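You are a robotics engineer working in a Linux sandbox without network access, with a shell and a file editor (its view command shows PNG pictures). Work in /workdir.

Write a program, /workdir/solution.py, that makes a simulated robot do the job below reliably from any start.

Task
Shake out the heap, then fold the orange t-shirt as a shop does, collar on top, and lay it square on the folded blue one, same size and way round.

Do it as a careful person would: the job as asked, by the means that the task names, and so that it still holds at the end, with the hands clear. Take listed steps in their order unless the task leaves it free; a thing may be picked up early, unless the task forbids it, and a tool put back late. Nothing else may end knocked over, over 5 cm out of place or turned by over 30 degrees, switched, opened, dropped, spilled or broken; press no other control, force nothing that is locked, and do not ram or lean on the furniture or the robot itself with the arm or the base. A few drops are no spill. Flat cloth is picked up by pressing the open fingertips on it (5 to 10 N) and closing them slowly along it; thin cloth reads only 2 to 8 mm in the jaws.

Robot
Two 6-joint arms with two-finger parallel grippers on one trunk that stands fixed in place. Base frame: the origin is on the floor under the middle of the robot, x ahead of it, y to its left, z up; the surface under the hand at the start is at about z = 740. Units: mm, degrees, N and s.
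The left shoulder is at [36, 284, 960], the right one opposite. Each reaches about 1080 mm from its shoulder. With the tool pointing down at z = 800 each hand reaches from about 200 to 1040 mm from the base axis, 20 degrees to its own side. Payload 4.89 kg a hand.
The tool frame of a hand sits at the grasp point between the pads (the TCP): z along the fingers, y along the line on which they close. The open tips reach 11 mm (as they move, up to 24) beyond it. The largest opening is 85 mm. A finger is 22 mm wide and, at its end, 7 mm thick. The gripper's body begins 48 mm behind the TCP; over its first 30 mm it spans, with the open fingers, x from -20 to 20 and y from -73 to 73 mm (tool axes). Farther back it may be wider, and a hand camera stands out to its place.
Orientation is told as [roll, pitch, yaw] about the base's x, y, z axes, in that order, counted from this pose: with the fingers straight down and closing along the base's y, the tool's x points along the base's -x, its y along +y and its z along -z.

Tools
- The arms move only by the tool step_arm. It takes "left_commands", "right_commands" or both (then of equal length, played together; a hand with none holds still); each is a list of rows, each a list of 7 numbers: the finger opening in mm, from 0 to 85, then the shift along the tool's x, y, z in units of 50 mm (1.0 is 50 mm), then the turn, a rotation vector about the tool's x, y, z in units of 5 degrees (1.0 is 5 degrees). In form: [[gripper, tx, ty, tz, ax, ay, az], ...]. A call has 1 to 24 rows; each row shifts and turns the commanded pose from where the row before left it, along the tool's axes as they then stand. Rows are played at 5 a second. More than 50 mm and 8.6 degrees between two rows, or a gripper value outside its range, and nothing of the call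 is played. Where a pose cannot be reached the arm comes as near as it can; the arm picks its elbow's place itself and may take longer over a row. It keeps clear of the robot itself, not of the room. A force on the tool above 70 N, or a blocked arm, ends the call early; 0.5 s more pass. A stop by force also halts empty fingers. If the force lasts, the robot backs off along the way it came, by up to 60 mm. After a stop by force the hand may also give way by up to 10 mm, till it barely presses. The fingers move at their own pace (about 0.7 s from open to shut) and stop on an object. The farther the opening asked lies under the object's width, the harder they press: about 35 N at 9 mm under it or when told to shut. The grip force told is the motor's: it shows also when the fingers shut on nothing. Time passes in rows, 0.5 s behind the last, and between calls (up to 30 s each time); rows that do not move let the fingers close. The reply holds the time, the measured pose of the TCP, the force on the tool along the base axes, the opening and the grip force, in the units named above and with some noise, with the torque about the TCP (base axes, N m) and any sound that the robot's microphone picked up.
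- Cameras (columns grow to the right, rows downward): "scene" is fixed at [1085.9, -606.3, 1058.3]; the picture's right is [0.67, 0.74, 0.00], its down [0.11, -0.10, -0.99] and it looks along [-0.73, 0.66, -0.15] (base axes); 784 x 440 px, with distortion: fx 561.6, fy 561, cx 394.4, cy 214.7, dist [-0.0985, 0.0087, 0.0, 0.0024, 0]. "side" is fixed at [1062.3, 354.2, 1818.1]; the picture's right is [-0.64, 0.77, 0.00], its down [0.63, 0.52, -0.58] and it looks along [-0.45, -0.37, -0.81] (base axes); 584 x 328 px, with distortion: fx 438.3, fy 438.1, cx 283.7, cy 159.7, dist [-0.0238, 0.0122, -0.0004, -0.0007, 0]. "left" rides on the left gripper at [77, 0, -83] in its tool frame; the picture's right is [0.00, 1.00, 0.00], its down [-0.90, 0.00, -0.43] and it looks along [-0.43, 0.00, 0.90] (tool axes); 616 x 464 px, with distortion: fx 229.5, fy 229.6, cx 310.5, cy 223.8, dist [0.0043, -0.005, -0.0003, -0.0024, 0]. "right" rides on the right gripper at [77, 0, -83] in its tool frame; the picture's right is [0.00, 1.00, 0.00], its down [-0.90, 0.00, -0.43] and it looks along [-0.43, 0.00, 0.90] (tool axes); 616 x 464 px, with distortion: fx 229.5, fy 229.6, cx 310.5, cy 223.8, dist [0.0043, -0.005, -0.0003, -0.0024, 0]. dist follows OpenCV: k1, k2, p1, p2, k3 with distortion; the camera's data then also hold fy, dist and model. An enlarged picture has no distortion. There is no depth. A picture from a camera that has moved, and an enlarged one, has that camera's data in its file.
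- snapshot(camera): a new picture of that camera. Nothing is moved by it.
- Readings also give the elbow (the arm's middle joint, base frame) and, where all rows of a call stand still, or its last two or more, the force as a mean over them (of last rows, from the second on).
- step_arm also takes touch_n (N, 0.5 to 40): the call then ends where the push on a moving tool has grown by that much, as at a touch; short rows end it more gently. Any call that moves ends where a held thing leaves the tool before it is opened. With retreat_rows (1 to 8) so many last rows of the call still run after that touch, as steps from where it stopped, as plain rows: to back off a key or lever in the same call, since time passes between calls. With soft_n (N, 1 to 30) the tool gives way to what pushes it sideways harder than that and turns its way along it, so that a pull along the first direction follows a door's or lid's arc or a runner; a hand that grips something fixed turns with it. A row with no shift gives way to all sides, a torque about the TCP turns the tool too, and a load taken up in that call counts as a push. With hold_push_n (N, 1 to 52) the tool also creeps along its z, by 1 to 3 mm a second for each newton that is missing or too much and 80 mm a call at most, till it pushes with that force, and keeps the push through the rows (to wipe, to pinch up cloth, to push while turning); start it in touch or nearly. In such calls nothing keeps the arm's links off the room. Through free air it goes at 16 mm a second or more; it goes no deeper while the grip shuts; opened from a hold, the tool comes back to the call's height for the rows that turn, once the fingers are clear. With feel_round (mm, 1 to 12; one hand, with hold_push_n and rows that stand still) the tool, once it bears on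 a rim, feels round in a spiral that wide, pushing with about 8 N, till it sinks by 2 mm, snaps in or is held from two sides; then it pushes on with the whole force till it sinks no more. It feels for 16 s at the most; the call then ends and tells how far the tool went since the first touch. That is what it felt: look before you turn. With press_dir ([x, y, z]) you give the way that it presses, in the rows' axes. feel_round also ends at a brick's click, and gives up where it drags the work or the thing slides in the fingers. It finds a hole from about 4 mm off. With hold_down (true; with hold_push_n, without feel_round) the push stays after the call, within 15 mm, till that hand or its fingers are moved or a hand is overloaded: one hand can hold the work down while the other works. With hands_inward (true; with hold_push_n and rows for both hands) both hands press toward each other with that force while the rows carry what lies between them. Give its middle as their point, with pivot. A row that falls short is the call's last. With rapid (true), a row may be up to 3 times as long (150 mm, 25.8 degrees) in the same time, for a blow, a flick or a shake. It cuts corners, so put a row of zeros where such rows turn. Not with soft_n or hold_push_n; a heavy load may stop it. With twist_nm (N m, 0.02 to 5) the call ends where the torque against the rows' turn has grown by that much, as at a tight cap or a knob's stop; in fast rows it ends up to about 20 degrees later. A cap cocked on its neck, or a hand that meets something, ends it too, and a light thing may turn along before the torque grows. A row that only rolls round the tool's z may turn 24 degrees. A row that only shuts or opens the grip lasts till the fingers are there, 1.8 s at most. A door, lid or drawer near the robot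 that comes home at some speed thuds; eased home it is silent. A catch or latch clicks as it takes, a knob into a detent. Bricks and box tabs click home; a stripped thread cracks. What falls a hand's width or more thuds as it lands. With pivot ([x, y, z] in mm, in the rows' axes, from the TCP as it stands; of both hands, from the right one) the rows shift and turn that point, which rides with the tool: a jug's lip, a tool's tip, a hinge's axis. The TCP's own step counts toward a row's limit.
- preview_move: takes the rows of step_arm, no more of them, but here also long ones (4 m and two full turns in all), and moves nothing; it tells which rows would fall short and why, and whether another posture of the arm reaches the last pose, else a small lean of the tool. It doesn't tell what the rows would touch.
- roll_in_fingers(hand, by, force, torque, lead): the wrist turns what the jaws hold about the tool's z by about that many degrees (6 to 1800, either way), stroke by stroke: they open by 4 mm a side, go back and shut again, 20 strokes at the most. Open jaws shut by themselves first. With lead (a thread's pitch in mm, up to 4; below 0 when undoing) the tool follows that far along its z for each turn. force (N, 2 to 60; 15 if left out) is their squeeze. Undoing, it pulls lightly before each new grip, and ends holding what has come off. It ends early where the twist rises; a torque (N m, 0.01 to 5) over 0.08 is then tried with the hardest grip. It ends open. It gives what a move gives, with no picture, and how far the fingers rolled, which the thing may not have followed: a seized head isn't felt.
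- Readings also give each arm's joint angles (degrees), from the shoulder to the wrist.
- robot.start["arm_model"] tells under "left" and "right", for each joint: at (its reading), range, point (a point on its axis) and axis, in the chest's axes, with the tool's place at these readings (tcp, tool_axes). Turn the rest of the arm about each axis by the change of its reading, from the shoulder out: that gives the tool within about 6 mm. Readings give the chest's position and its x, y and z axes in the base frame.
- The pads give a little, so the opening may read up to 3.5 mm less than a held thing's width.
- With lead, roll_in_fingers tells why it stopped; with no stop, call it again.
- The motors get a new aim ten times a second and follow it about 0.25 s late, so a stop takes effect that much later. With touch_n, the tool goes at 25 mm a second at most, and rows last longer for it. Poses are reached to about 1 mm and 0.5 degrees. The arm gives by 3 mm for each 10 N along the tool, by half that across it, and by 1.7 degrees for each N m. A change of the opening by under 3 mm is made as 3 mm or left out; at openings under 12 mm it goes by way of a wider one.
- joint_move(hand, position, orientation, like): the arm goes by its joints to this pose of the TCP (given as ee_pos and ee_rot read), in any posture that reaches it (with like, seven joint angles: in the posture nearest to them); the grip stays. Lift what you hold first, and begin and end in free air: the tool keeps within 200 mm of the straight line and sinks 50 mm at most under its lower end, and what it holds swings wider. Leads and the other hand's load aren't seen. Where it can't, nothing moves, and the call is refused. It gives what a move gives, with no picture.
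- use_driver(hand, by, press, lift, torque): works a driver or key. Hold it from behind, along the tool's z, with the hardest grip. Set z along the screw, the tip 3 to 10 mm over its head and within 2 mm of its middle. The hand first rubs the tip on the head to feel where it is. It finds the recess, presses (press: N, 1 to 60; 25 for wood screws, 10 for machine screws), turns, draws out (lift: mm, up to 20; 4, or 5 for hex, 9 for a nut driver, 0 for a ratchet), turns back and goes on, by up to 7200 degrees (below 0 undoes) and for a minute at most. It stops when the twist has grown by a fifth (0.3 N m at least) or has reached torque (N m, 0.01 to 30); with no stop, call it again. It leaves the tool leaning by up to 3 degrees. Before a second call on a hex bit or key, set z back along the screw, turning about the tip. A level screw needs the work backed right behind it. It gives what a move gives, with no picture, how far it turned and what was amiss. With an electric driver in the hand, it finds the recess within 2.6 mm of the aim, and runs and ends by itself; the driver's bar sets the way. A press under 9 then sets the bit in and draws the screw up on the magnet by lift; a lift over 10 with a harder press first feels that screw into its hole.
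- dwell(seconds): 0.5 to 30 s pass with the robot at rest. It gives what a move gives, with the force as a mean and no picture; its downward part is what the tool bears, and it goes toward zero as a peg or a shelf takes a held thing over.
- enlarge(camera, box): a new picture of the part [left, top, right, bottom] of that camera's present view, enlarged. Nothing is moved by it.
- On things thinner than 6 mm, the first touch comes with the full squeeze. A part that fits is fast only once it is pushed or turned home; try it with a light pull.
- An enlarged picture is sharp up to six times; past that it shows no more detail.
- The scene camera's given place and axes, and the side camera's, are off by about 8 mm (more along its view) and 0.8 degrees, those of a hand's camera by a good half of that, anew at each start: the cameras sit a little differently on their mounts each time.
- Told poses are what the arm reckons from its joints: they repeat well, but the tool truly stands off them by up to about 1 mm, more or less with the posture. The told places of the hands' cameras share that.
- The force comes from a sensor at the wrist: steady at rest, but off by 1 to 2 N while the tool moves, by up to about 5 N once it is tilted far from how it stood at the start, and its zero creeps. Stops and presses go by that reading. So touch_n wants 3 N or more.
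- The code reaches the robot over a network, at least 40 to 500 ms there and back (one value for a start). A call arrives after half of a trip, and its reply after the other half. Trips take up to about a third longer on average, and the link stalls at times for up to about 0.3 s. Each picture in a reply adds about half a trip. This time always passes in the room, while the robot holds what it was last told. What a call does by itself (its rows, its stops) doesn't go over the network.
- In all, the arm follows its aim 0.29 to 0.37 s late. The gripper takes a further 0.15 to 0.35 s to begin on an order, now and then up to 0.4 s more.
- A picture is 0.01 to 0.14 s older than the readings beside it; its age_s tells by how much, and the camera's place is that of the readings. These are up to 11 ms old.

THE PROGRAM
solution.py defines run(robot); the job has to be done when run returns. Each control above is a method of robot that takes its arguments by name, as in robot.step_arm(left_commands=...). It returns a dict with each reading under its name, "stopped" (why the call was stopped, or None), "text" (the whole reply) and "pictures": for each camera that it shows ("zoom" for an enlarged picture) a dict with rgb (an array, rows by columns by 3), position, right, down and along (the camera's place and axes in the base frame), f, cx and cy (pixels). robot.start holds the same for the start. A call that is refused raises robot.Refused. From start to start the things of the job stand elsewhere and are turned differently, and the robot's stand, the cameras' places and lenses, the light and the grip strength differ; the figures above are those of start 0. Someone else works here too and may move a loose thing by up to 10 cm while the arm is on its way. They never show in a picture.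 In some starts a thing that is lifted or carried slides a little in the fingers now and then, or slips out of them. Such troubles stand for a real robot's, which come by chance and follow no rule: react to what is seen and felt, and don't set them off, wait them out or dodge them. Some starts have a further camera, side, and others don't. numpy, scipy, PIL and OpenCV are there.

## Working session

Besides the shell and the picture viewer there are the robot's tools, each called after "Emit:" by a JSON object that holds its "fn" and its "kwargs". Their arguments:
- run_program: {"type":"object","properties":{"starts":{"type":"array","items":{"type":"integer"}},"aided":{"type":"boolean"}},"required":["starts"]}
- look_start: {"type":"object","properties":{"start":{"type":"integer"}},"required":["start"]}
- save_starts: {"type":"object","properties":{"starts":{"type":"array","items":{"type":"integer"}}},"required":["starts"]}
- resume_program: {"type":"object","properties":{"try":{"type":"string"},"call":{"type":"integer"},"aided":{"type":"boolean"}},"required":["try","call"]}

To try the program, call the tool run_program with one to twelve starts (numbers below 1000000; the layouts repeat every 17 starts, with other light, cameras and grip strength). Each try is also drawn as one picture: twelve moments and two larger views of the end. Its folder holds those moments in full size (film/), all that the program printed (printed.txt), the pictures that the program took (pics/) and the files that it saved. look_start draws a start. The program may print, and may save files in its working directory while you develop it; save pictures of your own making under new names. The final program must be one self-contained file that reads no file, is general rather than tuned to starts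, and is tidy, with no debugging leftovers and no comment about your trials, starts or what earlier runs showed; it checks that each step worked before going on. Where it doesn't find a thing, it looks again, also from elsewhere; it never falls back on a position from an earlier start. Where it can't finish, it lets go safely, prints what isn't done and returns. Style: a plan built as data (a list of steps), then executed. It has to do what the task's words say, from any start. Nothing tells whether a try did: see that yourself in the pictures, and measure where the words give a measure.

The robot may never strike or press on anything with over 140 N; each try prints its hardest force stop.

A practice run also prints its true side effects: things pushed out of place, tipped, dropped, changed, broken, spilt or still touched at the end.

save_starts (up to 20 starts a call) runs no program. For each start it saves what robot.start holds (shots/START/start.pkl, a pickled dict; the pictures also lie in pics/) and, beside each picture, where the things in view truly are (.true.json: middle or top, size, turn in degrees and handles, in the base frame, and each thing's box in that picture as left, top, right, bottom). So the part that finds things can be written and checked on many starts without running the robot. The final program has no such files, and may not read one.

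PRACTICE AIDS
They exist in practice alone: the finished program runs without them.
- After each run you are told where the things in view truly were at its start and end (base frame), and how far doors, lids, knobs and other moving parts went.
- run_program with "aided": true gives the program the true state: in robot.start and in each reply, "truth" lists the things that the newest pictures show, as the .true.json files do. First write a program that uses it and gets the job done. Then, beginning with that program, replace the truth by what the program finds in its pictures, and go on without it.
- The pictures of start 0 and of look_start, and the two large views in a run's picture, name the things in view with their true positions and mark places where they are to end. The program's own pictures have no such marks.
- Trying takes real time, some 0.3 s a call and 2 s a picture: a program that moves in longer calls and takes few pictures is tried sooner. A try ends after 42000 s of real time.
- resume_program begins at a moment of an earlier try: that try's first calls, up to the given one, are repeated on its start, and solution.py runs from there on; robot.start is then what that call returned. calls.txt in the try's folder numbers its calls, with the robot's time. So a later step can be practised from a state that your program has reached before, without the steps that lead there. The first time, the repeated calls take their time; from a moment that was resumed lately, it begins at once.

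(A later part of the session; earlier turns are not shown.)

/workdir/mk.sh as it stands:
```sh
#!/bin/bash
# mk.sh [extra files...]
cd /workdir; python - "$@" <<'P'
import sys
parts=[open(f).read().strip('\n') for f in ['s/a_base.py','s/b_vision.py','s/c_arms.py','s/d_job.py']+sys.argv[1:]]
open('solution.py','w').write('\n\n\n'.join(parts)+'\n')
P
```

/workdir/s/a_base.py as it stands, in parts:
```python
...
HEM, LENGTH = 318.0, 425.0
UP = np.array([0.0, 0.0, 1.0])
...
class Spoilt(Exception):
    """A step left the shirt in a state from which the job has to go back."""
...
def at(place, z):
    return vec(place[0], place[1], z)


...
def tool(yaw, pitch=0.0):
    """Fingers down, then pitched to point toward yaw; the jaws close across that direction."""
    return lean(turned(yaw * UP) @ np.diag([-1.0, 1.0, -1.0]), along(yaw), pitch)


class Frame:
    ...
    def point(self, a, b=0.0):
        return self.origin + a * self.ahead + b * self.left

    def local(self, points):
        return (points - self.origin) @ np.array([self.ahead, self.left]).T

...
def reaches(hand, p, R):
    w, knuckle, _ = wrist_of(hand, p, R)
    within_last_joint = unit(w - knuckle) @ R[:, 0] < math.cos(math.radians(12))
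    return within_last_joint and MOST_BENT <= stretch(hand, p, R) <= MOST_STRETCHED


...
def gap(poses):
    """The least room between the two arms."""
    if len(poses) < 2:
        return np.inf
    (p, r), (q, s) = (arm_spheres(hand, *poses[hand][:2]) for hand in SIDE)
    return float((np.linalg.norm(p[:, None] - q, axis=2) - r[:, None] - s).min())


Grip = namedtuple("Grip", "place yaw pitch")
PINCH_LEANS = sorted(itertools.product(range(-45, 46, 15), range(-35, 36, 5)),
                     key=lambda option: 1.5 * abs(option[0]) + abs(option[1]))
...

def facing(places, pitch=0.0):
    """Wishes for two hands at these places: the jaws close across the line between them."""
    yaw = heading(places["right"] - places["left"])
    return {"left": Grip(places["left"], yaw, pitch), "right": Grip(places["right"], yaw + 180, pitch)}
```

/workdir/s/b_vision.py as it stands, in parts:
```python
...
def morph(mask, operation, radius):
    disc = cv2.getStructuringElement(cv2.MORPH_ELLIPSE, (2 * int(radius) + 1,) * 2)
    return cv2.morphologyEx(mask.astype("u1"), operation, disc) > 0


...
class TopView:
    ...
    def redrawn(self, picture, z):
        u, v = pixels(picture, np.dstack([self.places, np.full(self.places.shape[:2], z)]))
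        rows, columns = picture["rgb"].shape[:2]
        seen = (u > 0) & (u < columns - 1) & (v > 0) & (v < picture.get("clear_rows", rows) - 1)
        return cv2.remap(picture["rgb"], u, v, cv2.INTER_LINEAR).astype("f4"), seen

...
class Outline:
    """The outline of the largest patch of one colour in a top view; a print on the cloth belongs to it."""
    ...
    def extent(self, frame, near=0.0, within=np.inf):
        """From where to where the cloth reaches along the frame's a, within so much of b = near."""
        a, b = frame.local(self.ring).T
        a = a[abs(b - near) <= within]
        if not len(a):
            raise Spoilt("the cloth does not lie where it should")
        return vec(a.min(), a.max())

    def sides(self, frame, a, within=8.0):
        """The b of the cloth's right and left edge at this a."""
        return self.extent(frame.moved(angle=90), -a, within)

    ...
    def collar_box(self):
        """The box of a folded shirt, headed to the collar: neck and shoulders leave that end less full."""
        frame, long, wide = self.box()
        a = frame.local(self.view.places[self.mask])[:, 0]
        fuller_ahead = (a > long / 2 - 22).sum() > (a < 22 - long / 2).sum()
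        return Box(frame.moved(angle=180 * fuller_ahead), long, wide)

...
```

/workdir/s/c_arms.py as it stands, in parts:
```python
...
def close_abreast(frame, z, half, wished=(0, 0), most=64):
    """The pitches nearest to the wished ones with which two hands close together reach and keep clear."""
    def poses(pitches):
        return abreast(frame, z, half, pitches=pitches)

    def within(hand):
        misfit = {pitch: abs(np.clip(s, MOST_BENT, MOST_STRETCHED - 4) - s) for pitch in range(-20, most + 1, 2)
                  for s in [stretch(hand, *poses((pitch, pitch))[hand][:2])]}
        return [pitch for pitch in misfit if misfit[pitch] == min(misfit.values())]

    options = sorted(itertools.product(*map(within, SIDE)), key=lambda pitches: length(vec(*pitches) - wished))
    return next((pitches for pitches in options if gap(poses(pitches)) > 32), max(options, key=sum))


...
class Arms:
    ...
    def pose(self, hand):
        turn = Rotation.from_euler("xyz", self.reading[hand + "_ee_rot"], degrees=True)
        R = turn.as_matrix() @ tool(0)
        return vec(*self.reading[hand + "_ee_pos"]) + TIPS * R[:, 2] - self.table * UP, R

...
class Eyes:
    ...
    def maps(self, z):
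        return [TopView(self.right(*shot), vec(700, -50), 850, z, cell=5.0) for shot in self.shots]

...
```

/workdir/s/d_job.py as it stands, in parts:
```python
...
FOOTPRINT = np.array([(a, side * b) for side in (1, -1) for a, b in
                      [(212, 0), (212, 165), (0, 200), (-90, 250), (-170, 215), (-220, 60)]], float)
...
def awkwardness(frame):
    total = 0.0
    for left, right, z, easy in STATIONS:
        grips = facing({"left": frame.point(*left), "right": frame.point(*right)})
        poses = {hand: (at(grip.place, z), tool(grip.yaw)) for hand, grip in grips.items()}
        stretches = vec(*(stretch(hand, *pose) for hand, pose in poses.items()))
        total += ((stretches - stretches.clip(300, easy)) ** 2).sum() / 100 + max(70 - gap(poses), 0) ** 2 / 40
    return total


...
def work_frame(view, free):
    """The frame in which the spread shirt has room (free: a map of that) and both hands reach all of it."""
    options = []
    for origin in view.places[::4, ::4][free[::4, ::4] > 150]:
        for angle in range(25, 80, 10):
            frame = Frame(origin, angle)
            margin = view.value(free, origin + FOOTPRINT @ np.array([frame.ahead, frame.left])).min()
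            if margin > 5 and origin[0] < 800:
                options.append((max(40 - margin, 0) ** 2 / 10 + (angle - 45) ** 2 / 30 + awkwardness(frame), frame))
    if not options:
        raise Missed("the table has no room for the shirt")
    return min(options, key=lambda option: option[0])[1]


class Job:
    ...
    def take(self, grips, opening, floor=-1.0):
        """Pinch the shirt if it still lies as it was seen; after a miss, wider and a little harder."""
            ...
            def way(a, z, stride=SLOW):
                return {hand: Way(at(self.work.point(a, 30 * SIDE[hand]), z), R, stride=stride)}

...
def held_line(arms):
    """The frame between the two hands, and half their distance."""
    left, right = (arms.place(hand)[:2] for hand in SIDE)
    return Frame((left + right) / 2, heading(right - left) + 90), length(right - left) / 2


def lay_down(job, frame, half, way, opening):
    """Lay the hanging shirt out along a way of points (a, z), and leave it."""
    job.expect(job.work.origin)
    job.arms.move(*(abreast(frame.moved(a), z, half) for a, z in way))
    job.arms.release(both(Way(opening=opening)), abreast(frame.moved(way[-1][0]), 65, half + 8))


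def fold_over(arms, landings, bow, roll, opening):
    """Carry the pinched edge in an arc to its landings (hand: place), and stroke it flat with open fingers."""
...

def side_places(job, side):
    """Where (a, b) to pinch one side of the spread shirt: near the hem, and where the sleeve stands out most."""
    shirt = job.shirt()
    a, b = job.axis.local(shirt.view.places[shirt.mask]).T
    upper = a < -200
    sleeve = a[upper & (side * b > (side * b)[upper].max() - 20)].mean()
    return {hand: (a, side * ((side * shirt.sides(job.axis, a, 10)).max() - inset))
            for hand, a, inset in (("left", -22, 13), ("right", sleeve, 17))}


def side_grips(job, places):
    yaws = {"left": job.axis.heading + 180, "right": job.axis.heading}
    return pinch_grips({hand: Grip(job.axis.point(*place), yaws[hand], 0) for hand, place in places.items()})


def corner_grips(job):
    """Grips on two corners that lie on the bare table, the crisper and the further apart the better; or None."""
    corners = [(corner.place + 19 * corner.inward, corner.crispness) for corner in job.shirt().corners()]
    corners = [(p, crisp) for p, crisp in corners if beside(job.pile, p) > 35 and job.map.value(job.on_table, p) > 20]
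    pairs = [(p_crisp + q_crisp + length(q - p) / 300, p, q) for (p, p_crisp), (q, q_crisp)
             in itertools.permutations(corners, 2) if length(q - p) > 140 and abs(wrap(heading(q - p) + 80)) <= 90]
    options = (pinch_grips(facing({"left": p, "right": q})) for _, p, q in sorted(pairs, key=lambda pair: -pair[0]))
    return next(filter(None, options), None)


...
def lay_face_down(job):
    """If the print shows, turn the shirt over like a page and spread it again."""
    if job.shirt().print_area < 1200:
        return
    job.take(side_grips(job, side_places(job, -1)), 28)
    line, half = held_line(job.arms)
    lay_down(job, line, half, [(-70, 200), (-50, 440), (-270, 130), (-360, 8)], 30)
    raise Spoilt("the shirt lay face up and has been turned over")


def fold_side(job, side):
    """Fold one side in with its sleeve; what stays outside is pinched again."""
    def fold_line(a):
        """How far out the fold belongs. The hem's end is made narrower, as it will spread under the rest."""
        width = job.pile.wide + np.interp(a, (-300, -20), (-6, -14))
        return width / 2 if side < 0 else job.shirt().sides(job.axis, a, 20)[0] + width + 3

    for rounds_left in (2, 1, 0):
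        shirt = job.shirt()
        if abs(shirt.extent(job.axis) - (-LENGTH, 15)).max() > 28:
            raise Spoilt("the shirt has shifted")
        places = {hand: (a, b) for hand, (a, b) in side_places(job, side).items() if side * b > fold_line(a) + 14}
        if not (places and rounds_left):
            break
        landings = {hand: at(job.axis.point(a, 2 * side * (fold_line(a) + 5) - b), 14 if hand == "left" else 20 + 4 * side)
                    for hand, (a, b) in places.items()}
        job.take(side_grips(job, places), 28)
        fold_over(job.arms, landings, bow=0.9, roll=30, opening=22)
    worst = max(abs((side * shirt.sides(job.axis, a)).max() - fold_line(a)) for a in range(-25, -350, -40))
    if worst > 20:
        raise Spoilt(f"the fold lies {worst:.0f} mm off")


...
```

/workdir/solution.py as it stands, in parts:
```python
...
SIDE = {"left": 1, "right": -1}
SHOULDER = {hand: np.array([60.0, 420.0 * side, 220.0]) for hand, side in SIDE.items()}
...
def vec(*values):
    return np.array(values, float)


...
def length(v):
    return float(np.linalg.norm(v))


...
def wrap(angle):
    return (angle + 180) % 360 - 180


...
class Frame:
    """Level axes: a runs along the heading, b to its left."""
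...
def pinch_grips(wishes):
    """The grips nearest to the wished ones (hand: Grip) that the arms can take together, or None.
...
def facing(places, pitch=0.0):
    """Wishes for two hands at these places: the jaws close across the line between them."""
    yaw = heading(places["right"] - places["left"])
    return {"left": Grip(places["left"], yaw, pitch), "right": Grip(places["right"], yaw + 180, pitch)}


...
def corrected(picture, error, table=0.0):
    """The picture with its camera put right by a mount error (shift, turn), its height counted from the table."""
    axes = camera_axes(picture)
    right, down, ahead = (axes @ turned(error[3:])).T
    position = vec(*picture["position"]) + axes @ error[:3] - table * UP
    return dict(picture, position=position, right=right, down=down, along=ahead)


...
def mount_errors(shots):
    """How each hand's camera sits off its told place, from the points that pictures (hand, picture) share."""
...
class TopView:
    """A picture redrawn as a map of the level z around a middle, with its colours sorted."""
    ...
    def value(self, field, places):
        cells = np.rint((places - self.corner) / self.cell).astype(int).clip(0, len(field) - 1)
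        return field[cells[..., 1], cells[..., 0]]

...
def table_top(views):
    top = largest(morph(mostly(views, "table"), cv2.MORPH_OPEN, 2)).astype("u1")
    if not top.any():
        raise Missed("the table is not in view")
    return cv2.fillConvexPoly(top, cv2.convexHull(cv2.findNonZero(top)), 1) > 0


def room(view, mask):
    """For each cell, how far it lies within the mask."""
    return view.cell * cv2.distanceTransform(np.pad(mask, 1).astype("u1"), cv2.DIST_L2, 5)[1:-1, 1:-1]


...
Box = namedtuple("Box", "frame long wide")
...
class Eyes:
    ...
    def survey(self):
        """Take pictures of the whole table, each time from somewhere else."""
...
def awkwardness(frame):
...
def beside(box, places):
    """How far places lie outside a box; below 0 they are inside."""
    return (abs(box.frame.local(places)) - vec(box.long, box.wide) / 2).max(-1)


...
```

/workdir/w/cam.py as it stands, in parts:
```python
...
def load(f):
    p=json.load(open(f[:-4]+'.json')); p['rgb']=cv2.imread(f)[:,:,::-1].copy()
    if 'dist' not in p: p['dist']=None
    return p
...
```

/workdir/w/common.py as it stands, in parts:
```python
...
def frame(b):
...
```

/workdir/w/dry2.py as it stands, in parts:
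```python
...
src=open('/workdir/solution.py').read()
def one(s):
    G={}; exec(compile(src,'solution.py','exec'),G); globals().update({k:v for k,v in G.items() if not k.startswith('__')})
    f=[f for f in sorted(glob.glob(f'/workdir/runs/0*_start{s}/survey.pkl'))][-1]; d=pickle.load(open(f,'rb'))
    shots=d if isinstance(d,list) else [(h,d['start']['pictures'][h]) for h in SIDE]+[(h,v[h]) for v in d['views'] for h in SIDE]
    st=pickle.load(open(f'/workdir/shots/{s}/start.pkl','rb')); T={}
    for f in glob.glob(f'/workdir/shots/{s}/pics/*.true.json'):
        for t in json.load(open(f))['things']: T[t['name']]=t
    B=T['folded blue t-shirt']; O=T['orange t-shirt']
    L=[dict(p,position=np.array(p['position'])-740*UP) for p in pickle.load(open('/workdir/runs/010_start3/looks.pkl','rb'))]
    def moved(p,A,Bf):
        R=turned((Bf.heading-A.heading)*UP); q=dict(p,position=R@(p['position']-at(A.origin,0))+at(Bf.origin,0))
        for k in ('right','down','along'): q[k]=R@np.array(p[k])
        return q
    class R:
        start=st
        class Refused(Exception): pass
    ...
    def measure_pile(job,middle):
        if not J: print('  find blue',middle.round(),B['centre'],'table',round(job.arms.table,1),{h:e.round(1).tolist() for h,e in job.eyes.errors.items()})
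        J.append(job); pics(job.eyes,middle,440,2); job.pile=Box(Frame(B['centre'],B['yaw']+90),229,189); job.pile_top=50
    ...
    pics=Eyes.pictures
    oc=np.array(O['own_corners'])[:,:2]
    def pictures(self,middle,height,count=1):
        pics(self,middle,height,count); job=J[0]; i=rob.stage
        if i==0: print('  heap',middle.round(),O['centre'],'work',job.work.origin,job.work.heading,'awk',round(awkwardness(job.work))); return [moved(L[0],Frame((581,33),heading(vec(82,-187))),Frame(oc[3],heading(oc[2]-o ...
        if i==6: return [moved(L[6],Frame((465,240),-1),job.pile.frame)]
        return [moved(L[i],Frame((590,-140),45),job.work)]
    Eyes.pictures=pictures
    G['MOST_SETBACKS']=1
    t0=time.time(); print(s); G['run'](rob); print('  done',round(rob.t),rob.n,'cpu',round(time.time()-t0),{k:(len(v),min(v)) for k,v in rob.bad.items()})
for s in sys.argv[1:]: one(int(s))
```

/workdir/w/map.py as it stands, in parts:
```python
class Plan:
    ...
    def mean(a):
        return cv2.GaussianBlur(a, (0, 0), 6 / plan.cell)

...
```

```bash
cd /workdir; python - <<'E'
p='w/dry2.py'; s=open(p).read()
s=s.replace("B=T['folded blue t-shirt']","B=T.get('folded blue t-shirt')")
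s=s.replace("        if not J: print(","        nonlocal B; B=B or dict(centre=middle.round().tolist(),yaw=-134)\n        if not J: print(")
s=s.replace("    G['MOST_SETBACKS']=1","""    G['MOST_SETBACKS']=1
    wf=G['work_frame']
    def work_frame(view,free):
        F=wf(view,free); ms=J[0].eyes.maps(0); rgb=sum(m.redrawn(m.picture,0)[0]*m.seen[...,None] for m in ms)/np.maximum(sum(m.seen*1 for m in ms),1)[...,None]
        rgb=rgb.astype('u1'); rgb[(free>0)&(free<8)]=(255,0,0)
        for q in FOOTPRINT: cv2.circle(rgb,tuple(((F.point(*q)-view.corner)/5).astype(int).tolist()),2,(0,0,255),-1)
        im=np.ascontiguousarray(rgb.transpose(1,0,2)[::-1,::-1][40:320,20:320]); cv2.putText(im,str(s),(2,14),0,.5,(255,255,0),1); IMS.append(im); return F
    G['work_frame']=work_frame""")
s=s.replace("def one(s):","IMS=[]\ndef one(s):")
s+="""IMS+=[IMS[0]*0]*(-len(IMS)%4); cv2.imwrite('/workdir/w/o.jpg',np.vstack([np.hstack(IMS[i:i+4]) for i in range(0,len(IMS),4)])[:,:,::-1])
"""
open(p,'w').write(s)
E
python w/dry2.py 0 2 3 4 5 7 8 10 11 14 15 16 2>&1 | grep -v "lies on\|find blue" | cut -c1-330
```

```text
0
  heap [746. -13.] [742.0, -9.0, 772.0] work [ 570. -120.] 55 awk 0
  done 116 48 cpu 6 {}
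2
  heap [ 624. -129.] [621.0, -122.0, 772.0] work [ 590. -120.] 45 awk 26
  done 115 48 cpu 5 {}
3
  heap [627. -53.] [626.0, -50.0, 772.0] work [630. -60.] 45 awk 28
  done 114 48 cpu 5 {}
4
  heap [782. -70.] [776.0, -64.0, 772.0] work [ 690. -160.] 75 awk 88
  done 116 48 cpu 4 {(0, 12): (1, (19, 765, 803)), (0, 15): (2, (61, 665, 694)), (0, 16): (3, (36, 681, 697)), (1, 17): (1, (-1, 706, 721)), (1, 20): (2, (65, 718, 806)), (1, 21): (1, (76, 713, 793)), (4, 36): (5, (46, 564, 790)), (4, 37): (6, (46, 564, 790)), (5, 38): (1, (46, 608, 801))}
5
  heap [830. -90.] [826.0, -89.0, 772.0] work [650. -80.] 65 awk 26
  done 117 49 cpu 5 {(4, 36): (3, (26, 450, 650)), (4, 37): (5, (26, 450, 650)), (5, 38): (1, (28, 505, 667))}
7
  heap [ 772. -101.] [768.0, -96.0, 772.0] work [590. -80.] 55 awk 0
  done 116 48 cpu 6 {}
8
  heap [ 769. -102.] [767.0, -97.0, 772.0] work [ 630. -120.] 65 awk 7
  done 119 49 cpu 6 {(4, 36): (1, (58, 462, 677)), (4, 37): (1, (58, 462, 677)), (5, 44): (1, (28, 799, 805)), (5, 45): (2, (26, 798, 805))}
10
  heap [556. -82.] [556.0, -78.0, 772.0] work [550. -80.] 45 awk 0
  done 114 48 cpu 7 {}
11
  heap [ 605. -210.] [603.0, -207.0, 772.0] work [ 610. -200.] 55 awk 72
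  done 115 48 cpu 6 {(4, 36): (1, (58, 395, 694)), (4, 37): (1, (58, 395, 694))}
14
  heap [570. -92.] [570.0, -87.0, 772.0] work [550. -80.] 45 awk 0
  done 114 48 cpu 6 {}
15
  heap [ 690. -356.] [688.0, -353.0, 772.0] work [ 610. -360.] 45 awk 568
fold in the far side: the hands cannot reach the cloth
spread the shirt: the shirt does not lie flat
Not done: spread the shirt, lay it face down, fold in the far side, fold in the near side, fold up the hem, lay it on the pile, square it up
  done 77 36 cpu 4 {(0, 16): (2, (17, 521, 693)), (1, 17): (1, (9, 553, 717)), (2, 29): (1, (30, 629, 802))}
16
  heap [800.  16.] [790.0, 21.0, 772.0] work [610.   0.] 45 awk 6
  done 123 50 cpu 6 {}
```

View /workdir/w/o.jpg

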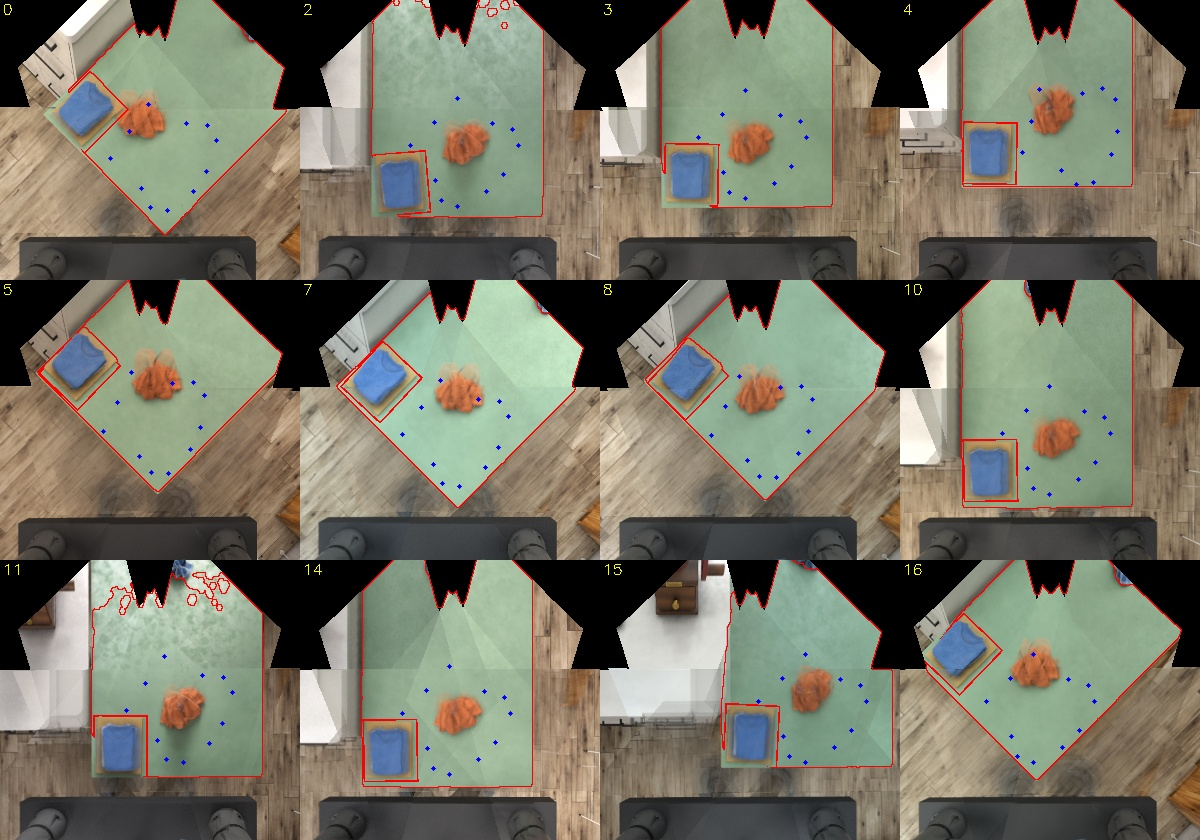

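```bash
cd /workdir; cat > w/t6.py <<'E'
import sys,pickle,glob,json
exec(open('solution.py').read())
for s in map(int,sys.argv[1:]):
    d=pickle.load(open(sorted(glob.glob(f'runs/0*_start{s}/survey.pkl'))[-1],'rb'))
    shots=d if isinstance(d,list) else [(h,d['start']['pictures'][h]) for h in SIDE]+[(h,v[h]) for v in d['views'] for h in SIDE]
    E=mount_errors(shots)
    maps=[TopView(corrected(dict(p,clear_rows=258),E[h],740),vec(700,-50),850,0,5.) for h,p in shots[2:]]
    T={}
    for f in glob.glob(f'shots/{s}/pics/*.true.json'):
        for t in json.load(open(f))['things']: T[t['name']]=t
    B=T['folded blue t-shirt']; pile=Box(Frame(B['centre'],B['yaw']+90),229,189); print(s,B['centre'],B['yaw'])
    top=table_top(maps); v=maps[0]; free=np.minimum(room(v,top),beside(pile,v.places)-35); q=v.places[top&(v.places[...,0]<700)]; print(q.min(0),q.max(0))
    for h in range(15,96,10):
        res=[]
        for o in v.places[::3,::3][free[::3,::3]>150]:
            if o[0]>800: continue
            F=Frame(o,h); m=v.value(free,o+FOOTPRINT@np.array([F.ahead,F.left])).min()
            if m>3: res.append((length(F.point(180,-145)-SHOULDER['left'][:2]),m,F))
        for dist,m,F in sorted(res,key=lambda r:r[0])[:1]:
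            out=[]
            for l,r in [((75,139),(75,-139)),((180,-145),(-105,-220)),((180,145),(-105,220)),((195,63),(195,-63))]:
                w=facing({'left':F.point(*l),'right':F.point(*r)}); g=pinch_grips(w)
                out.append(g and [(round(wrap(g[k].yaw-w[k].yaw)),g[k].pitch) for k in SIDE])
            print('  ',h,F.origin,round(dist),round(m),round(awkwardness(F)),out)
E
python w/t6.py 15 4 11
```

```text
15 [469.0, -59.0, 779.0] -93.0
[ 310. -765.] [695.  90.]
   15 [ 540. -420.] 1162 5 957 [[(0, 0.0), (0, 0.0)], None, [(0, 0.0), (0, 0.0)], [(0, 20.0), (0, 0.0)]]
   25 [ 555. -390.] 1125 5 733 [[(0, 0.0), (0, 0.0)], None, [(0, 0.0), (0, 0.0)], [(0, 8.0), (0, 8.0)]]
   35 [ 585. -360.] 1097 6 583 [[(0, 0.0), (0, 0.0)], None, [(0, 0.0), (0, 0.0)], [(0, 8.0), (0, 8.0)]]
   45 [ 585. -360.] 1068 3 576 [[(0, 0.0), (0, 0.0)], None, [(0, 0.0), (0, 0.0)], [(0, 8.0), (0, 8.0)]]
   55 [ 645. -360.] 1079 13 616 [[(0, 0.0), (0, 0.0)], None, [(0, 0.0), (0, 0.0)], [(0, 16.0), (0, 16.0)]]
   65 [ 585. -465.] 1072 13 1468 [[(0, 8.0), (0, -12.0)], None, [(0, 0.0), (0, -5.0)], [(0, 16.0), (0, 16.0)]]
   75 [ 585. -450.] 1022 15 1575 [[(0, 0.0), (-15, 0.0)], [(15, 35.0), (0, 0.0)], [(0, 0.0), (0, 0.0)], [(0, 16.0), (0, 16.0)]]
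   85 [ 570. -420.] 950 9 1719 [[(0, 0.0), (-15, 0.0)], [(0, 10.0), (0, 0.0)], [(0, 0.0), (0, -5.0)], [(0, 16.0), (-15, 16.0)]]
   95 [ 555. -420.] 899 10 2186 [[(0, 0.0), (15, 0.0)], [(0, 0.0), (0, 0.0)], [(0, 0.0), (0, 0.0)], [(0, 16.0), (-15, 16.0)]]
4 [581.0, 248.0, 779.0] -91.0
[ 415. -465.] [695. 390.]
   15 [ 645. -105.] 1008 5 200 [[(0, 0.0), (0, 0.0)], [(-30, -30.0), (0, 0.0)], [(0, 0.0), (0, 0.0)], [(0, 8.0), (0, 8.0)]]
   25 [660. -75.] 991 5 154 [[(0, 0.0), (0, 0.0)], [(-30, -30.0), (0, 0.0)], [(0, 0.0), (0, 0.0)], [(0, 8.0), (0, 8.0)]]
   35 [690. -60.] 993 14 206 [[(0, 0.0), (0, 0.0)], [(-30, -35.0), (0, 0.0)], [(0, 0.0), (0, 0.0)], [(0, 16.0), (-30, 16.0)]]
   45 [705. -45.] 979 10 285 [[(0, 0.0), (0, 0.0)], [(-30, -35.0), (0, 0.0)], [(0, 0.0), (0, 0.0)], [(0, 24.0), (-45, 24.0)]]
   55 [750. -45.] 996 5 657 [[(0, 0.0), (0, -5.0)], [(45, 30.0), (0, 0.0)], [(0, 0.0), (0, 0.0)], None]
   65 [ 690. -150.] 959 8 120 [[(0, 0.0), (0, 0.0)], [(15, 20.0), (0, 0.0)], [(0, 0.0), (0, 0.0)], [(0, 8.0), (0, 8.0)]]
   75 [ 690. -135.] 918 8 86 [[(0, 0.0), (0, 0.0)], [(0, 5.0), (0, 0.0)], [(0, 0.0), (0, 0.0)], [(0, 16.0), (0, 11.0)]]
   85 [ 675. -120.] 860 10 89 [[(0, 0.0), (0, 0.0)], [(0, 0.0), (0, 0.0)], [(0, 0.0), (0, 0.0)], [(0, 16.0), (0, 16.0)]]
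   95 [ 660. -105.] 801 10 216 [[(0, 0.0), (0, 0.0)], [(0, 0.0), (0, 0.0)], [(0, 0.0), (0, 0.0)], [(0, 16.0), (0, 16.0)]]
11 [415.0, 95.0, 779.0] -90.0
[ 260. -615.] [695. 240.]
   15 [ 495. -270.] 1016 10 289 [[(0, 0.0), (0, 0.0)], [(-45, -35.0), (0, 0.0)], [(0, 0.0), (0, 0.0)], [(0, 8.0), (0, 8.0)]]
   25 [ 510. -240.] 983 10 141 [[(0, 0.0), (0, 0.0)], [(-30, -35.0), (0, 0.0)], [(0, 0.0), (0, 0.0)], [(0, 8.0), (0, 8.0)]]
   35 [ 525. -210.] 949 5 67 [[(0, 0.0), (0, 0.0)], [(15, 35.0), (0, 0.0)], [(0, 0.0), (0, 0.0)], [(0, 8.0), (0, 8.0)]]
   45 [ 540. -195.] 923 10 36 [[(0, 0.0), (0, 0.0)], [(0, 15.0), (0, 0.0)], [(0, 0.0), (0, 0.0)], [(0, 8.0), (0, 8.0)]]
   55 [ 585. -195.] 928 6 45 [[(0, 0.0), (0, 0.0)], [(0, 15.0), (0, 0.0)], [(0, 0.0), (0, 0.0)], [(0, 8.0), (0, 8.0)]]
   65 [ 525. -300.] 913 5 655 [[(0, 0.0), (0, 0.0)], [(0, 0.0), (0, 0.0)], [(0, 0.0), (0, -10.0)], [(0, 16.0), (0, 16.0)]]
   75 [ 525. -285.] 865 5 715 [[(0, 0.0), (0, 0.0)], [(0, 0.0), (0, 0.0)], [(0, 0.0), (0, -15.0)], [(0, 16.0), (0, 16.0)]]
   85 [ 525. -270.] 815 10 861 [[(0, 0.0), (0, 0.0)], [(0, 0.0), (0, 0.0)], [(0, 0.0), (0, -20.0)], [(0, 16.0), (0, 16.0)]]
   95 [ 510. -255.] 754 10 1079 [[(0, 0.0), (-15, 0.0)], [(0, 0.0), (0, 0.0)], [(0, 0.0), (0, -25.0)], [(0, 16.0), (0, 16.0)]]
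```

```bash
cd /workdir; python - <<'E'
p='/workdir/s/a_base.py'; s=open(p).read()
old=s[s.index('PINCH_LEANS'):s.index('def facing')]
new='''

def pinch_grips(wishes, leeway=np.inf):
    """The grips nearest to the wished ones (hand: Grip) that the arms can take together, or None.

    The tool is only turned and pitched, by leeway in all, so that both finger tips stay at one height."""
    changes = sorted((1.5 * abs(turn) + abs(more), turn, more) for turn in range(-45, 46, 15) for more in range(-35, 36, 5))
    for apart in (0, 8, 16, 24):
        grips = {}
        for hand, (place, yaw, pitch) in wishes.items():
            options = (Grip(place, yaw + turn, min(pitch + apart + more, 35)) for size, turn, more in changes if size <= leeway)
            grips[hand] = next((g for g in options if reaches(hand, at(place, 0), tool(g.yaw, g.pitch))), None)
        if any(g is None for g in grips.values()):
            return None
        if gap({hand: (at(g.place, 0), tool(g.yaw, g.pitch)) for hand, g in grips.items()}) > 32:
            return grips
    return None


'''
s=s.replace(old,new); open(p,'w').write(s)
p='/workdir/s/c_arms.py'; s=open(p).read()
s=s.replace("gap(poses(pitches)) > 32","gap(poses(pitches)) > 38"); open(p,'w').write(s)
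p='/workdir/s/d_job.py'; s=open(p).read()
s=s.replace("range(25, 80, 10)","range(25, 60, 5)")
s=s.replace("total += ((stretches - stretches.clip(300, easy)) ** 2).sum() / 100 + max(70 - gap(poses), 0) ** 2 / 40","total += min(length(stretches - stretches.clip(300, easy)) ** 2 / 100, 100) + max(70 - gap(poses), 0) ** 2 / 40")
old=s[s.index('def side_places'):s.index('def corner_grips')]
new='''def side_places(job, side):
    """Where to pinch one side of the spread shirt: near the hem, and where the sleeve stands out most."""
    shirt = job.shirt()
    a, b = job.axis.local(shirt.view.places[shirt.mask]).T
    upper = a < -200
    sleeve = a[upper & (side * b > (side * b)[upper].max() - 20)].mean()
    return {hand: job.axis.point(a, side * ((side * shirt.sides(job.axis, a, 10)).max() - inset))
            for hand, a, inset in (("left", -22, 13), ("right", sleeve, 17))}


def side_grips(job, places):
    """Grips on all these places (hand: place) if that is easy, else on the last one with either hand; or None."""
    yaws = {"left": job.axis.heading + 180, "right": job.axis.heading}
    last = list(places.values())[-1]
    ways = [places] + [{hand: last} for hand in ("right", "left")]
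    options = (pinch_grips({hand: Grip(place, yaws[hand], 0) for hand, place in way.items()}, leeway)
               for leeway in (30, np.inf) for way in ways)
    return next(filter(None, options), None)


'''
s=s.replace(old,new)
old=s[s.index('    job.take(side_grips(job, side_places(job, -1)), 28)'):s.index('    raise Spoilt("the shirt lay face up')]
new='''    job.take(pinch_grips(facing(side_places(job, 1))), 28)
    line, half = held_line(job.arms)
    across = job.work.moved(job.work.local(line.origin)[0], angle=-90)
    lay_down(job, across, half, [(-100, 200), (-150, 440), (70, 130), (170, 8)], 30)
'''
s=s.replace(old,new)
old=s[s.index('    for rounds_left in (2, 1, 0):\n        shirt = job.shirt()\n        if abs(shirt.extent(job.axis)'):s.index('    worst = max(')]
new='''    def outside(place):
        a, b = job.axis.local(place)
        return side * b - fold_line(a)

    def landing(place):
        on_top = 20 + 4 * side if job.axis.local(place)[0] < -200 else 14
        return at(place - side * (2 * outside(place) - 10) * job.axis.left, on_top)

    for rounds_left in (3, 2, 1, 0):
        shirt = job.shirt()
        if abs(shirt.extent(job.axis) - (-LENGTH, 15)).max() > 28:
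            raise Spoilt("the shirt has shifted")
        places = {hand: place for hand, place in side_places(job, side).items() if outside(place) > 14}
        grips = places and rounds_left and side_grips(job, places)
        if not grips:
            break
        landings = {hand: landing(grip.place) for hand, grip in grips.items()}
        job.take(grips, 28)
        fold_over(job.arms, landings, bow=0.9, roll=30, opening=22)
'''
s=s.replace(old,new); open(p,'w').write(s)
E
./mk.sh; python w/dry2.py 0 2 3 4 5 7 8 10 11 14 15 16 2>&1 | grep -v "lies on\|find blue" | cut -c1-330
cat > s/z_debug.py <<'E'
import pickle, time, traceback
_T0 = time.time(); _LOOKS = []; _GL = []
def note(*a):
    open('log.txt', 'a').write(' '.join(str(x) for x in a) + '\n')
def _truth(r, name='orange'):
    for t in r.get('truth') or []:
        if t['name'].startswith(name): return t
_play = Arms.play
def play(self, points, **o):
    try:
        return _play(self, points, **o)
    finally:
        r = self.reading
        s = f"  {r['time_s']:.0f}s w{time.time()-_T0:.0f} n{len(points)-1} {(r.get('stopped') or '')[:70]}"
        for h in SIDE:
            s += f" |{h[0]} {self.pose(h)[0].round().astype(int).tolist()} {np.round(r[h+'_ee_rot']).astype(int).tolist()} F{np.round(r[h+'_wrist_force']).astype(int).tolist()} w{r[h+'_grip_width']}"
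        note(s)
Arms.play = play
_outline = Eyes.outline
def outline(self, colour, *a, **k):
    o = _outline(self, colour, *a, **k)
    p = o.view.picture
    _LOOKS.append(dict(p, position=p['position'] + 740 * UP, colour=colour, z=o.view.z)); pickle.dump(_LOOKS, open('looks.pkl', 'wb'))
    b = o.collar_box(); t = _truth(self.arms.reading, 'orange' if colour == 'orange' else 'folded blue')
    note(f"LOOK {len(_LOOKS)-1} {colour} z {o.view.z:.1f} area {o.area:.0f} print {o.print_area:.0f} whole {o.whole} box {b.frame.origin.round(1)} {b.frame.heading:.1f} {b.long:.0f}x{b.wide:.0f}",
         t and {k: t[k] for k in ('centre', 'yaw', 'corners', 'own_corners', 'neck', 'lies_open', 'top_z') if k in t})
    return o
Eyes.outline = outline
_lies = Outline.lies_as_in
def lies_as_in(self, view):
    before = self.view.value(self.mask, view.places)
    note('   glance', (morph(before, cv2.MORPH_ERODE, 10) & view.table).sum(), (~morph(before, cv2.MORPH_DILATE, 10) & view.orange).sum(), 'seen', view.seen.mean().round(2))
    return _lies(self, view)
Outline.lies_as_in = lies_as_in
def _wrap(step):
    def action(job, *a):
        note('STEP', step.name)
        try:
            step.action(job, *a)
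        except Exception as e:
            note('  TROUBLE', type(e).__name__, e); raise
        if step.action is look_round:
            note('  table', job.arms.table, 'work', job.work.origin, job.work.heading, 'pile', job.pile.frame.origin, job.pile.frame.heading, job.pile[1:], job.pile_top)
            pickle.dump([(h, job.arms.robot.start['pictures'][h]) for h in SIDE] + job.eyes.shots, open('survey.pkl', 'wb'))
        if step.action is fold_side or step.action is spread:
            note('  extent', job.shirt().extent(job.axis).round(), [job.shirt().sides(job.axis, a).round().tolist() for a in (-25, -100, -200, -300, -360)])
    return step._replace(action=action)
PLAN = [_wrap(s) for s in PLAN]
MOST_SETBACKS = 3
E
./mk.sh s/z_debug.py; python w/dry2.py 3 | tail -3; rm -f log.txt looks.pkl survey.pkl
```

```text
0
  heap [746. -13.] [742.0, -9.0, 772.0] work [ 570. -120.] 55 awk 0
  done 116 48 cpu 6 {}
2
  heap [ 624. -129.] [621.0, -122.0, 772.0] work [ 610. -100.] 50 awk 19
  done 114 48 cpu 6 {}
3
  heap [627. -53.] [626.0, -50.0, 772.0] work [610. -80.] 40 awk 33
  done 114 48 cpu 5 {}
4
  heap [782. -70.] [776.0, -64.0, 772.0] work [ 690. -160.] 25 awk 100
  done 114 48 cpu 4 {}
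5
  heap [830. -90.] [826.0, -89.0, 772.0] work [ 650. -100.] 55 awk 45
  done 118 49 cpu 5 {}
7
  heap [ 772. -101.] [768.0, -96.0, 772.0] work [590. -80.] 55 awk 0
  done 116 48 cpu 6 {}
8
  heap [ 769. -102.] [767.0, -97.0, 772.0] work [ 610. -120.] 55 awk 15
  done 116 48 cpu 5 {(5, 43): (1, (28, 799, 805)), (5, 44): (2, (29, 791, 805))}
10
  heap [556. -82.] [556.0, -78.0, 772.0] work [550. -80.] 45 awk 0
  done 114 48 cpu 6 {}
11
  heap [ 605. -210.] [603.0, -207.0, 772.0] work [ 590. -200.] 50 awk 71
  done 113 48 cpu 6 {}
14
  heap [570. -92.] [570.0, -87.0, 772.0] work [550. -80.] 45 awk 0
  done 114 48 cpu 6 {}
15
  heap [ 690. -356.] [688.0, -353.0, 772.0] work [ 650. -380.] 40 awk 134
  done 115 48 cpu 5 {(4, 36): (2, (47, 409, 804)), (4, 37): (2, (47, 409, 804))}
16
  heap [800.  16.] [790.0, 21.0, 772.0] work [610.   0.] 50 awk 11
  done 123 50 cpu 6 {}
  heap [627. -53.] [626.0, -50.0, 772.0] work [610. -80.] 40 awk 33
The shirt lies on the pile: 247 by 204 mm, its edges within 17 mm.
  done 114 48 cpu 5 {}
```

Emit:
{"fn": "run_program", "kwargs": {"starts": [32,21,22,28,25,30], "aided": true}}

```text
start 32: the program ran to its end; ended at 233 s after 125 calls; force stops 0; side effects: none; picture: runs/011_start32/film.png
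truly, at the start (base frame, mm): orange t-shirt middle [688.0, -353.0, 772.0], its own corners (two of the hem, then the upper outer ends) [[611.0, -372.0, 741.0], [681.0, -351.0, 741.0], [755.0, -441.0, 741.0], [620.0, -288.0, 741.0]], the middle of its top edge [775.0, -360.0, 745.0], 21% lying open; folded blue t-shirt middle [469.0, -59.0, 779.0], turned -93.0 degrees; folded white t-shirt middle [479.0, -59.0, 758.0], turned -95.0 degrees; wicker mat middle [474.0, -55.0, 744.0], turned -94.0 degrees
truly, at the end (base frame, mm): orange t-shirt middle [806.0, -287.0, 757.0], its own corners (two of the hem, then the upper outer ends) [[677.0, -178.0, 743.0], [659.0, -310.0, 742.0], [795.0, -276.0, 768.0], [725.0, -319.0, 753.0]], the middle of its top edge [843.0, -226.0, 764.0], 37% lying open
truly, parts that move: coffee mill crank turns from 0 (shut) to 360 (open) degrees: -0 at the start, -0 to -0 on the way, -0 at the end; grounds drawer slides from 0 (shut) to 85 (open) mm: 0 at the start, 0 to 0 on the way, 0 at the end
square it up: the shirt lies untidy on the pile, 230 by 204 mm
shake out the heap: the shirt has been moved
shake out the heap: the shirt has been moved
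shake out the heap: the hem does not show yet
Not done: shake out the heap, spread the shirt, lay it face down, fold in the far side, fold in the near side, fold up the hem, lay it on the pile, square it up

start 21: the program ran to its end; ended at 152 s after 83 calls; force stops 0; side effects: none; picture: runs/011_start21/film.png
truly, at the start (base frame, mm): orange t-shirt middle [776.0, -64.0, 772.0], its own corners (two of the hem, then the upper outer ends) [[698.0, -78.0, 741.0], [769.0, -61.0, 741.0], [836.0, -157.0, 741.0], [713.0, 6.0, 741.0]], the middle of its top edge [862.0, -77.0, 745.0], 20% lying open; folded blue t-shirt middle [581.0, 248.0, 779.0], turned -91.0 degrees; folded white t-shirt middle [591.0, 250.0, 758.0], turned -94.0 degrees; wicker mat middle [586.0, 252.0, 744.0], turned -92.0 degrees
truly, at the end (base frame, mm): orange t-shirt middle [573.0, -175.0, 751.0], its own corners (two of the hem, then the upper outer ends) [[564.0, -174.0, 761.0], [645.0, -440.0, 750.0], [685.0, -169.0, 749.0], [564.0, -1.0, 741.0]], the middle of its top edge [482.0, -35.0, 754.0], 40% lying open
fold in the far side: the fold lies 76 mm off
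spread the shirt: the hem does not show
shake out the heap: the hem does not show yet
shake out the heap: the hem does not show yet
Not done: shake out the heap, spread the shirt, lay it face down, fold in the far side, fold in the near side, fold up the hem, lay it on the pile, square it up

start 22: the program ran to its end; ended at 286 s after 145 calls; force stops 0; side effects: none; picture: runs/011_start22/film.png
truly, at the start (base frame, mm): orange t-shirt middle [826.0, -89.0, 772.0], its own corners (two of the hem, then the upper outer ends) [[761.0, -44.0, 741.0], [823.0, -82.0, 741.0], [805.0, -197.0, 741.0], [829.0, 6.0, 741.0]], the middle of its top edge [879.0, -158.0, 745.0], 21% lying open
truly, at the end (base frame, mm): orange t-shirt middle [631.0, -199.0, 750.0], its own corners (two of the hem, then the upper outer ends) [[587.0, -4.0, 742.0], [441.0, -85.0, 745.0], [699.0, -104.0, 753.0], [635.0, -227.0, 756.0]], the middle of its top edge [743.0, -344.0, 754.0], 52% lying open
truly, parts that move: coffee mill crank turns from 0 (shut) to 360 (open) degrees: -0 at the start, -0 to -0 on the way, -0 at the end; grounds drawer slides from 0 (shut) to 85 (open) mm: 0 at the start, 0 to 0 on the way, 0 at the end
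square it up: the shirt lies untidy on the pile, 231 by 215 mm
shake out the heap: the hem does not show yet
spread the shirt: the fingers shut on nothing
spread the shirt: the fingers shut on nothing
Not done: spread the shirt, lay it face down, fold in the far side, fold in the near side, fold up the hem, lay it on the pile, square it up

start 28: the program ran to its end; ended at 164 s after 92 calls; force stops 0; side effects: none; picture: runs/011_start28/film.png
truly, at the start (base frame, mm): orange t-shirt middle [603.0, -207.0, 772.0], its own corners (two of the hem, then the upper outer ends) [[523.0, -207.0, 741.0], [596.0, -203.0, 741.0], [647.0, -308.0, 741.0], [552.0, -127.0, 741.0]], the middle of its top edge [685.0, -233.0, 745.0], 21% lying open; folded blue t-shirt middle [415.0, 95.0, 779.0], turned -90.0 degrees; folded white t-shirt middle [425.0, 97.0, 758.0], turned -93.0 degrees; wicker mat middle [420.0, 99.0, 744.0], turned -91.0 degrees
truly, at the end (base frame, mm): orange t-shirt middle [405.0, 93.0, 802.0], its own corners (two of the hem, then the upper outer ends) [[503.0, 152.0, 800.0], [509.0, 70.0, 797.0], [381.0, 126.0, 805.0], [438.0, 73.0, 800.0]], the middle of its top edge [518.0, 67.0, 799.0], 26% lying open
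truly, parts that move: odds and ends drawer slides from 0 (shut) to 435 (open) mm: 0 at the start, 0 to 0 on the way, 0 at the end; coffee mill crank turns from 0 (shut) to 360 (open) degrees: -0 at the start, -0 to -0 on the way, -0 at the end
The shirt lies on the pile: 234 by 192 mm, its edges within 22 mm.

start 25: the program ran to its end; ended at 333 s after 158 calls; force stops 0; side effects: none; picture: runs/011_start25/film.png
truly, at the start (base frame, mm): orange t-shirt middle [767.0, -97.0, 772.0], its own corners (two of the hem, then the upper outer ends) [[695.0, -64.0, 741.0], [763.0, -91.0, 741.0], [765.0, -208.0, 741.0], [755.0, -4.0, 741.0]], the middle of its top edge [831.0, -157.0, 745.0], 21% lying open; folded blue t-shirt middle [862.0, 255.0, 779.0], turned -128.0 degrees
truly, at the end (base frame, mm): orange t-shirt middle [613.0, -126.0, 747.0], its own corners (two of the hem, then the upper outer ends) [[619.0, 128.0, 755.0], [845.0, -23.0, 744.0], [693.0, -277.0, 747.0], [434.0, -181.0, 760.0]], the middle of its top edge [522.0, -298.0, 746.0], 82% lying open
truly, parts that move: coffee mill crank turns from 0 (shut) to 360 (open) degrees: -0 at the start, -0 to -0 on the way, -0 at the end; grounds drawer slides from 0 (shut) to 85 (open) mm: 0 at the start, 0 to 0 on the way, 0 at the end
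square it up: the shirt lies untidy on the pile, 220 by 222 mm
shake out the heap: the hem does not show yet
spread the shirt: the shirt does not lie flat
spread the shirt: the shirt does not lie flat
Not done: spread the shirt, lay it face down, fold in the far side, fold in the near side, fold up the hem, lay it on the pile, square it up

start 30: the program ran to its end; ended at 192 s after 97 calls; force stops 0; side effects: none; picture: runs/011_start30/film.png
truly, at the start (base frame, mm): orange t-shirt middle [679.0, -181.0, 772.0], its own corners (two of the hem, then the upper outer ends) [[602.0, -163.0, 741.0], [674.0, -175.0, 741.0], [700.0, -289.0, 741.0], [647.0, -92.0, 741.0]], the middle of its top edge [754.0, -225.0, 745.0], 20% lying open; folded blue t-shirt middle [536.0, 96.0, 779.0], turned -87.0 degrees; folded white t-shirt middle [547.0, 101.0, 758.0], turned -90.0 degrees; wicker mat middle [541.0, 101.0, 744.0], turned -89.0 degrees
truly, at the end (base frame, mm): orange t-shirt middle [699.0, -235.0, 745.0], its own corners (two of the hem, then the upper outer ends) [[961.0, -189.0, 762.0], [733.0, 14.0, 758.0], [481.0, -212.0, 758.0], [758.0, -393.0, 747.0]], the middle of its top edge [564.0, -370.0, 742.0], 90% lying open
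truly, parts that move: coffee mill crank turns from 0 (shut) to 360 (open) degrees: -0 at the start, -0 to -0 on the way, -0 at the end
fold in the far side: the fold lies 26 mm off
spread the shirt: the hem does not show
spread the shirt: the shirt does not lie flat
spread the shirt: the shirt does not lie flat
Not done: spread the shirt, lay it face down, fold in the far side, fold in the near side, fold up the hem, lay it on the pile, square it up
```

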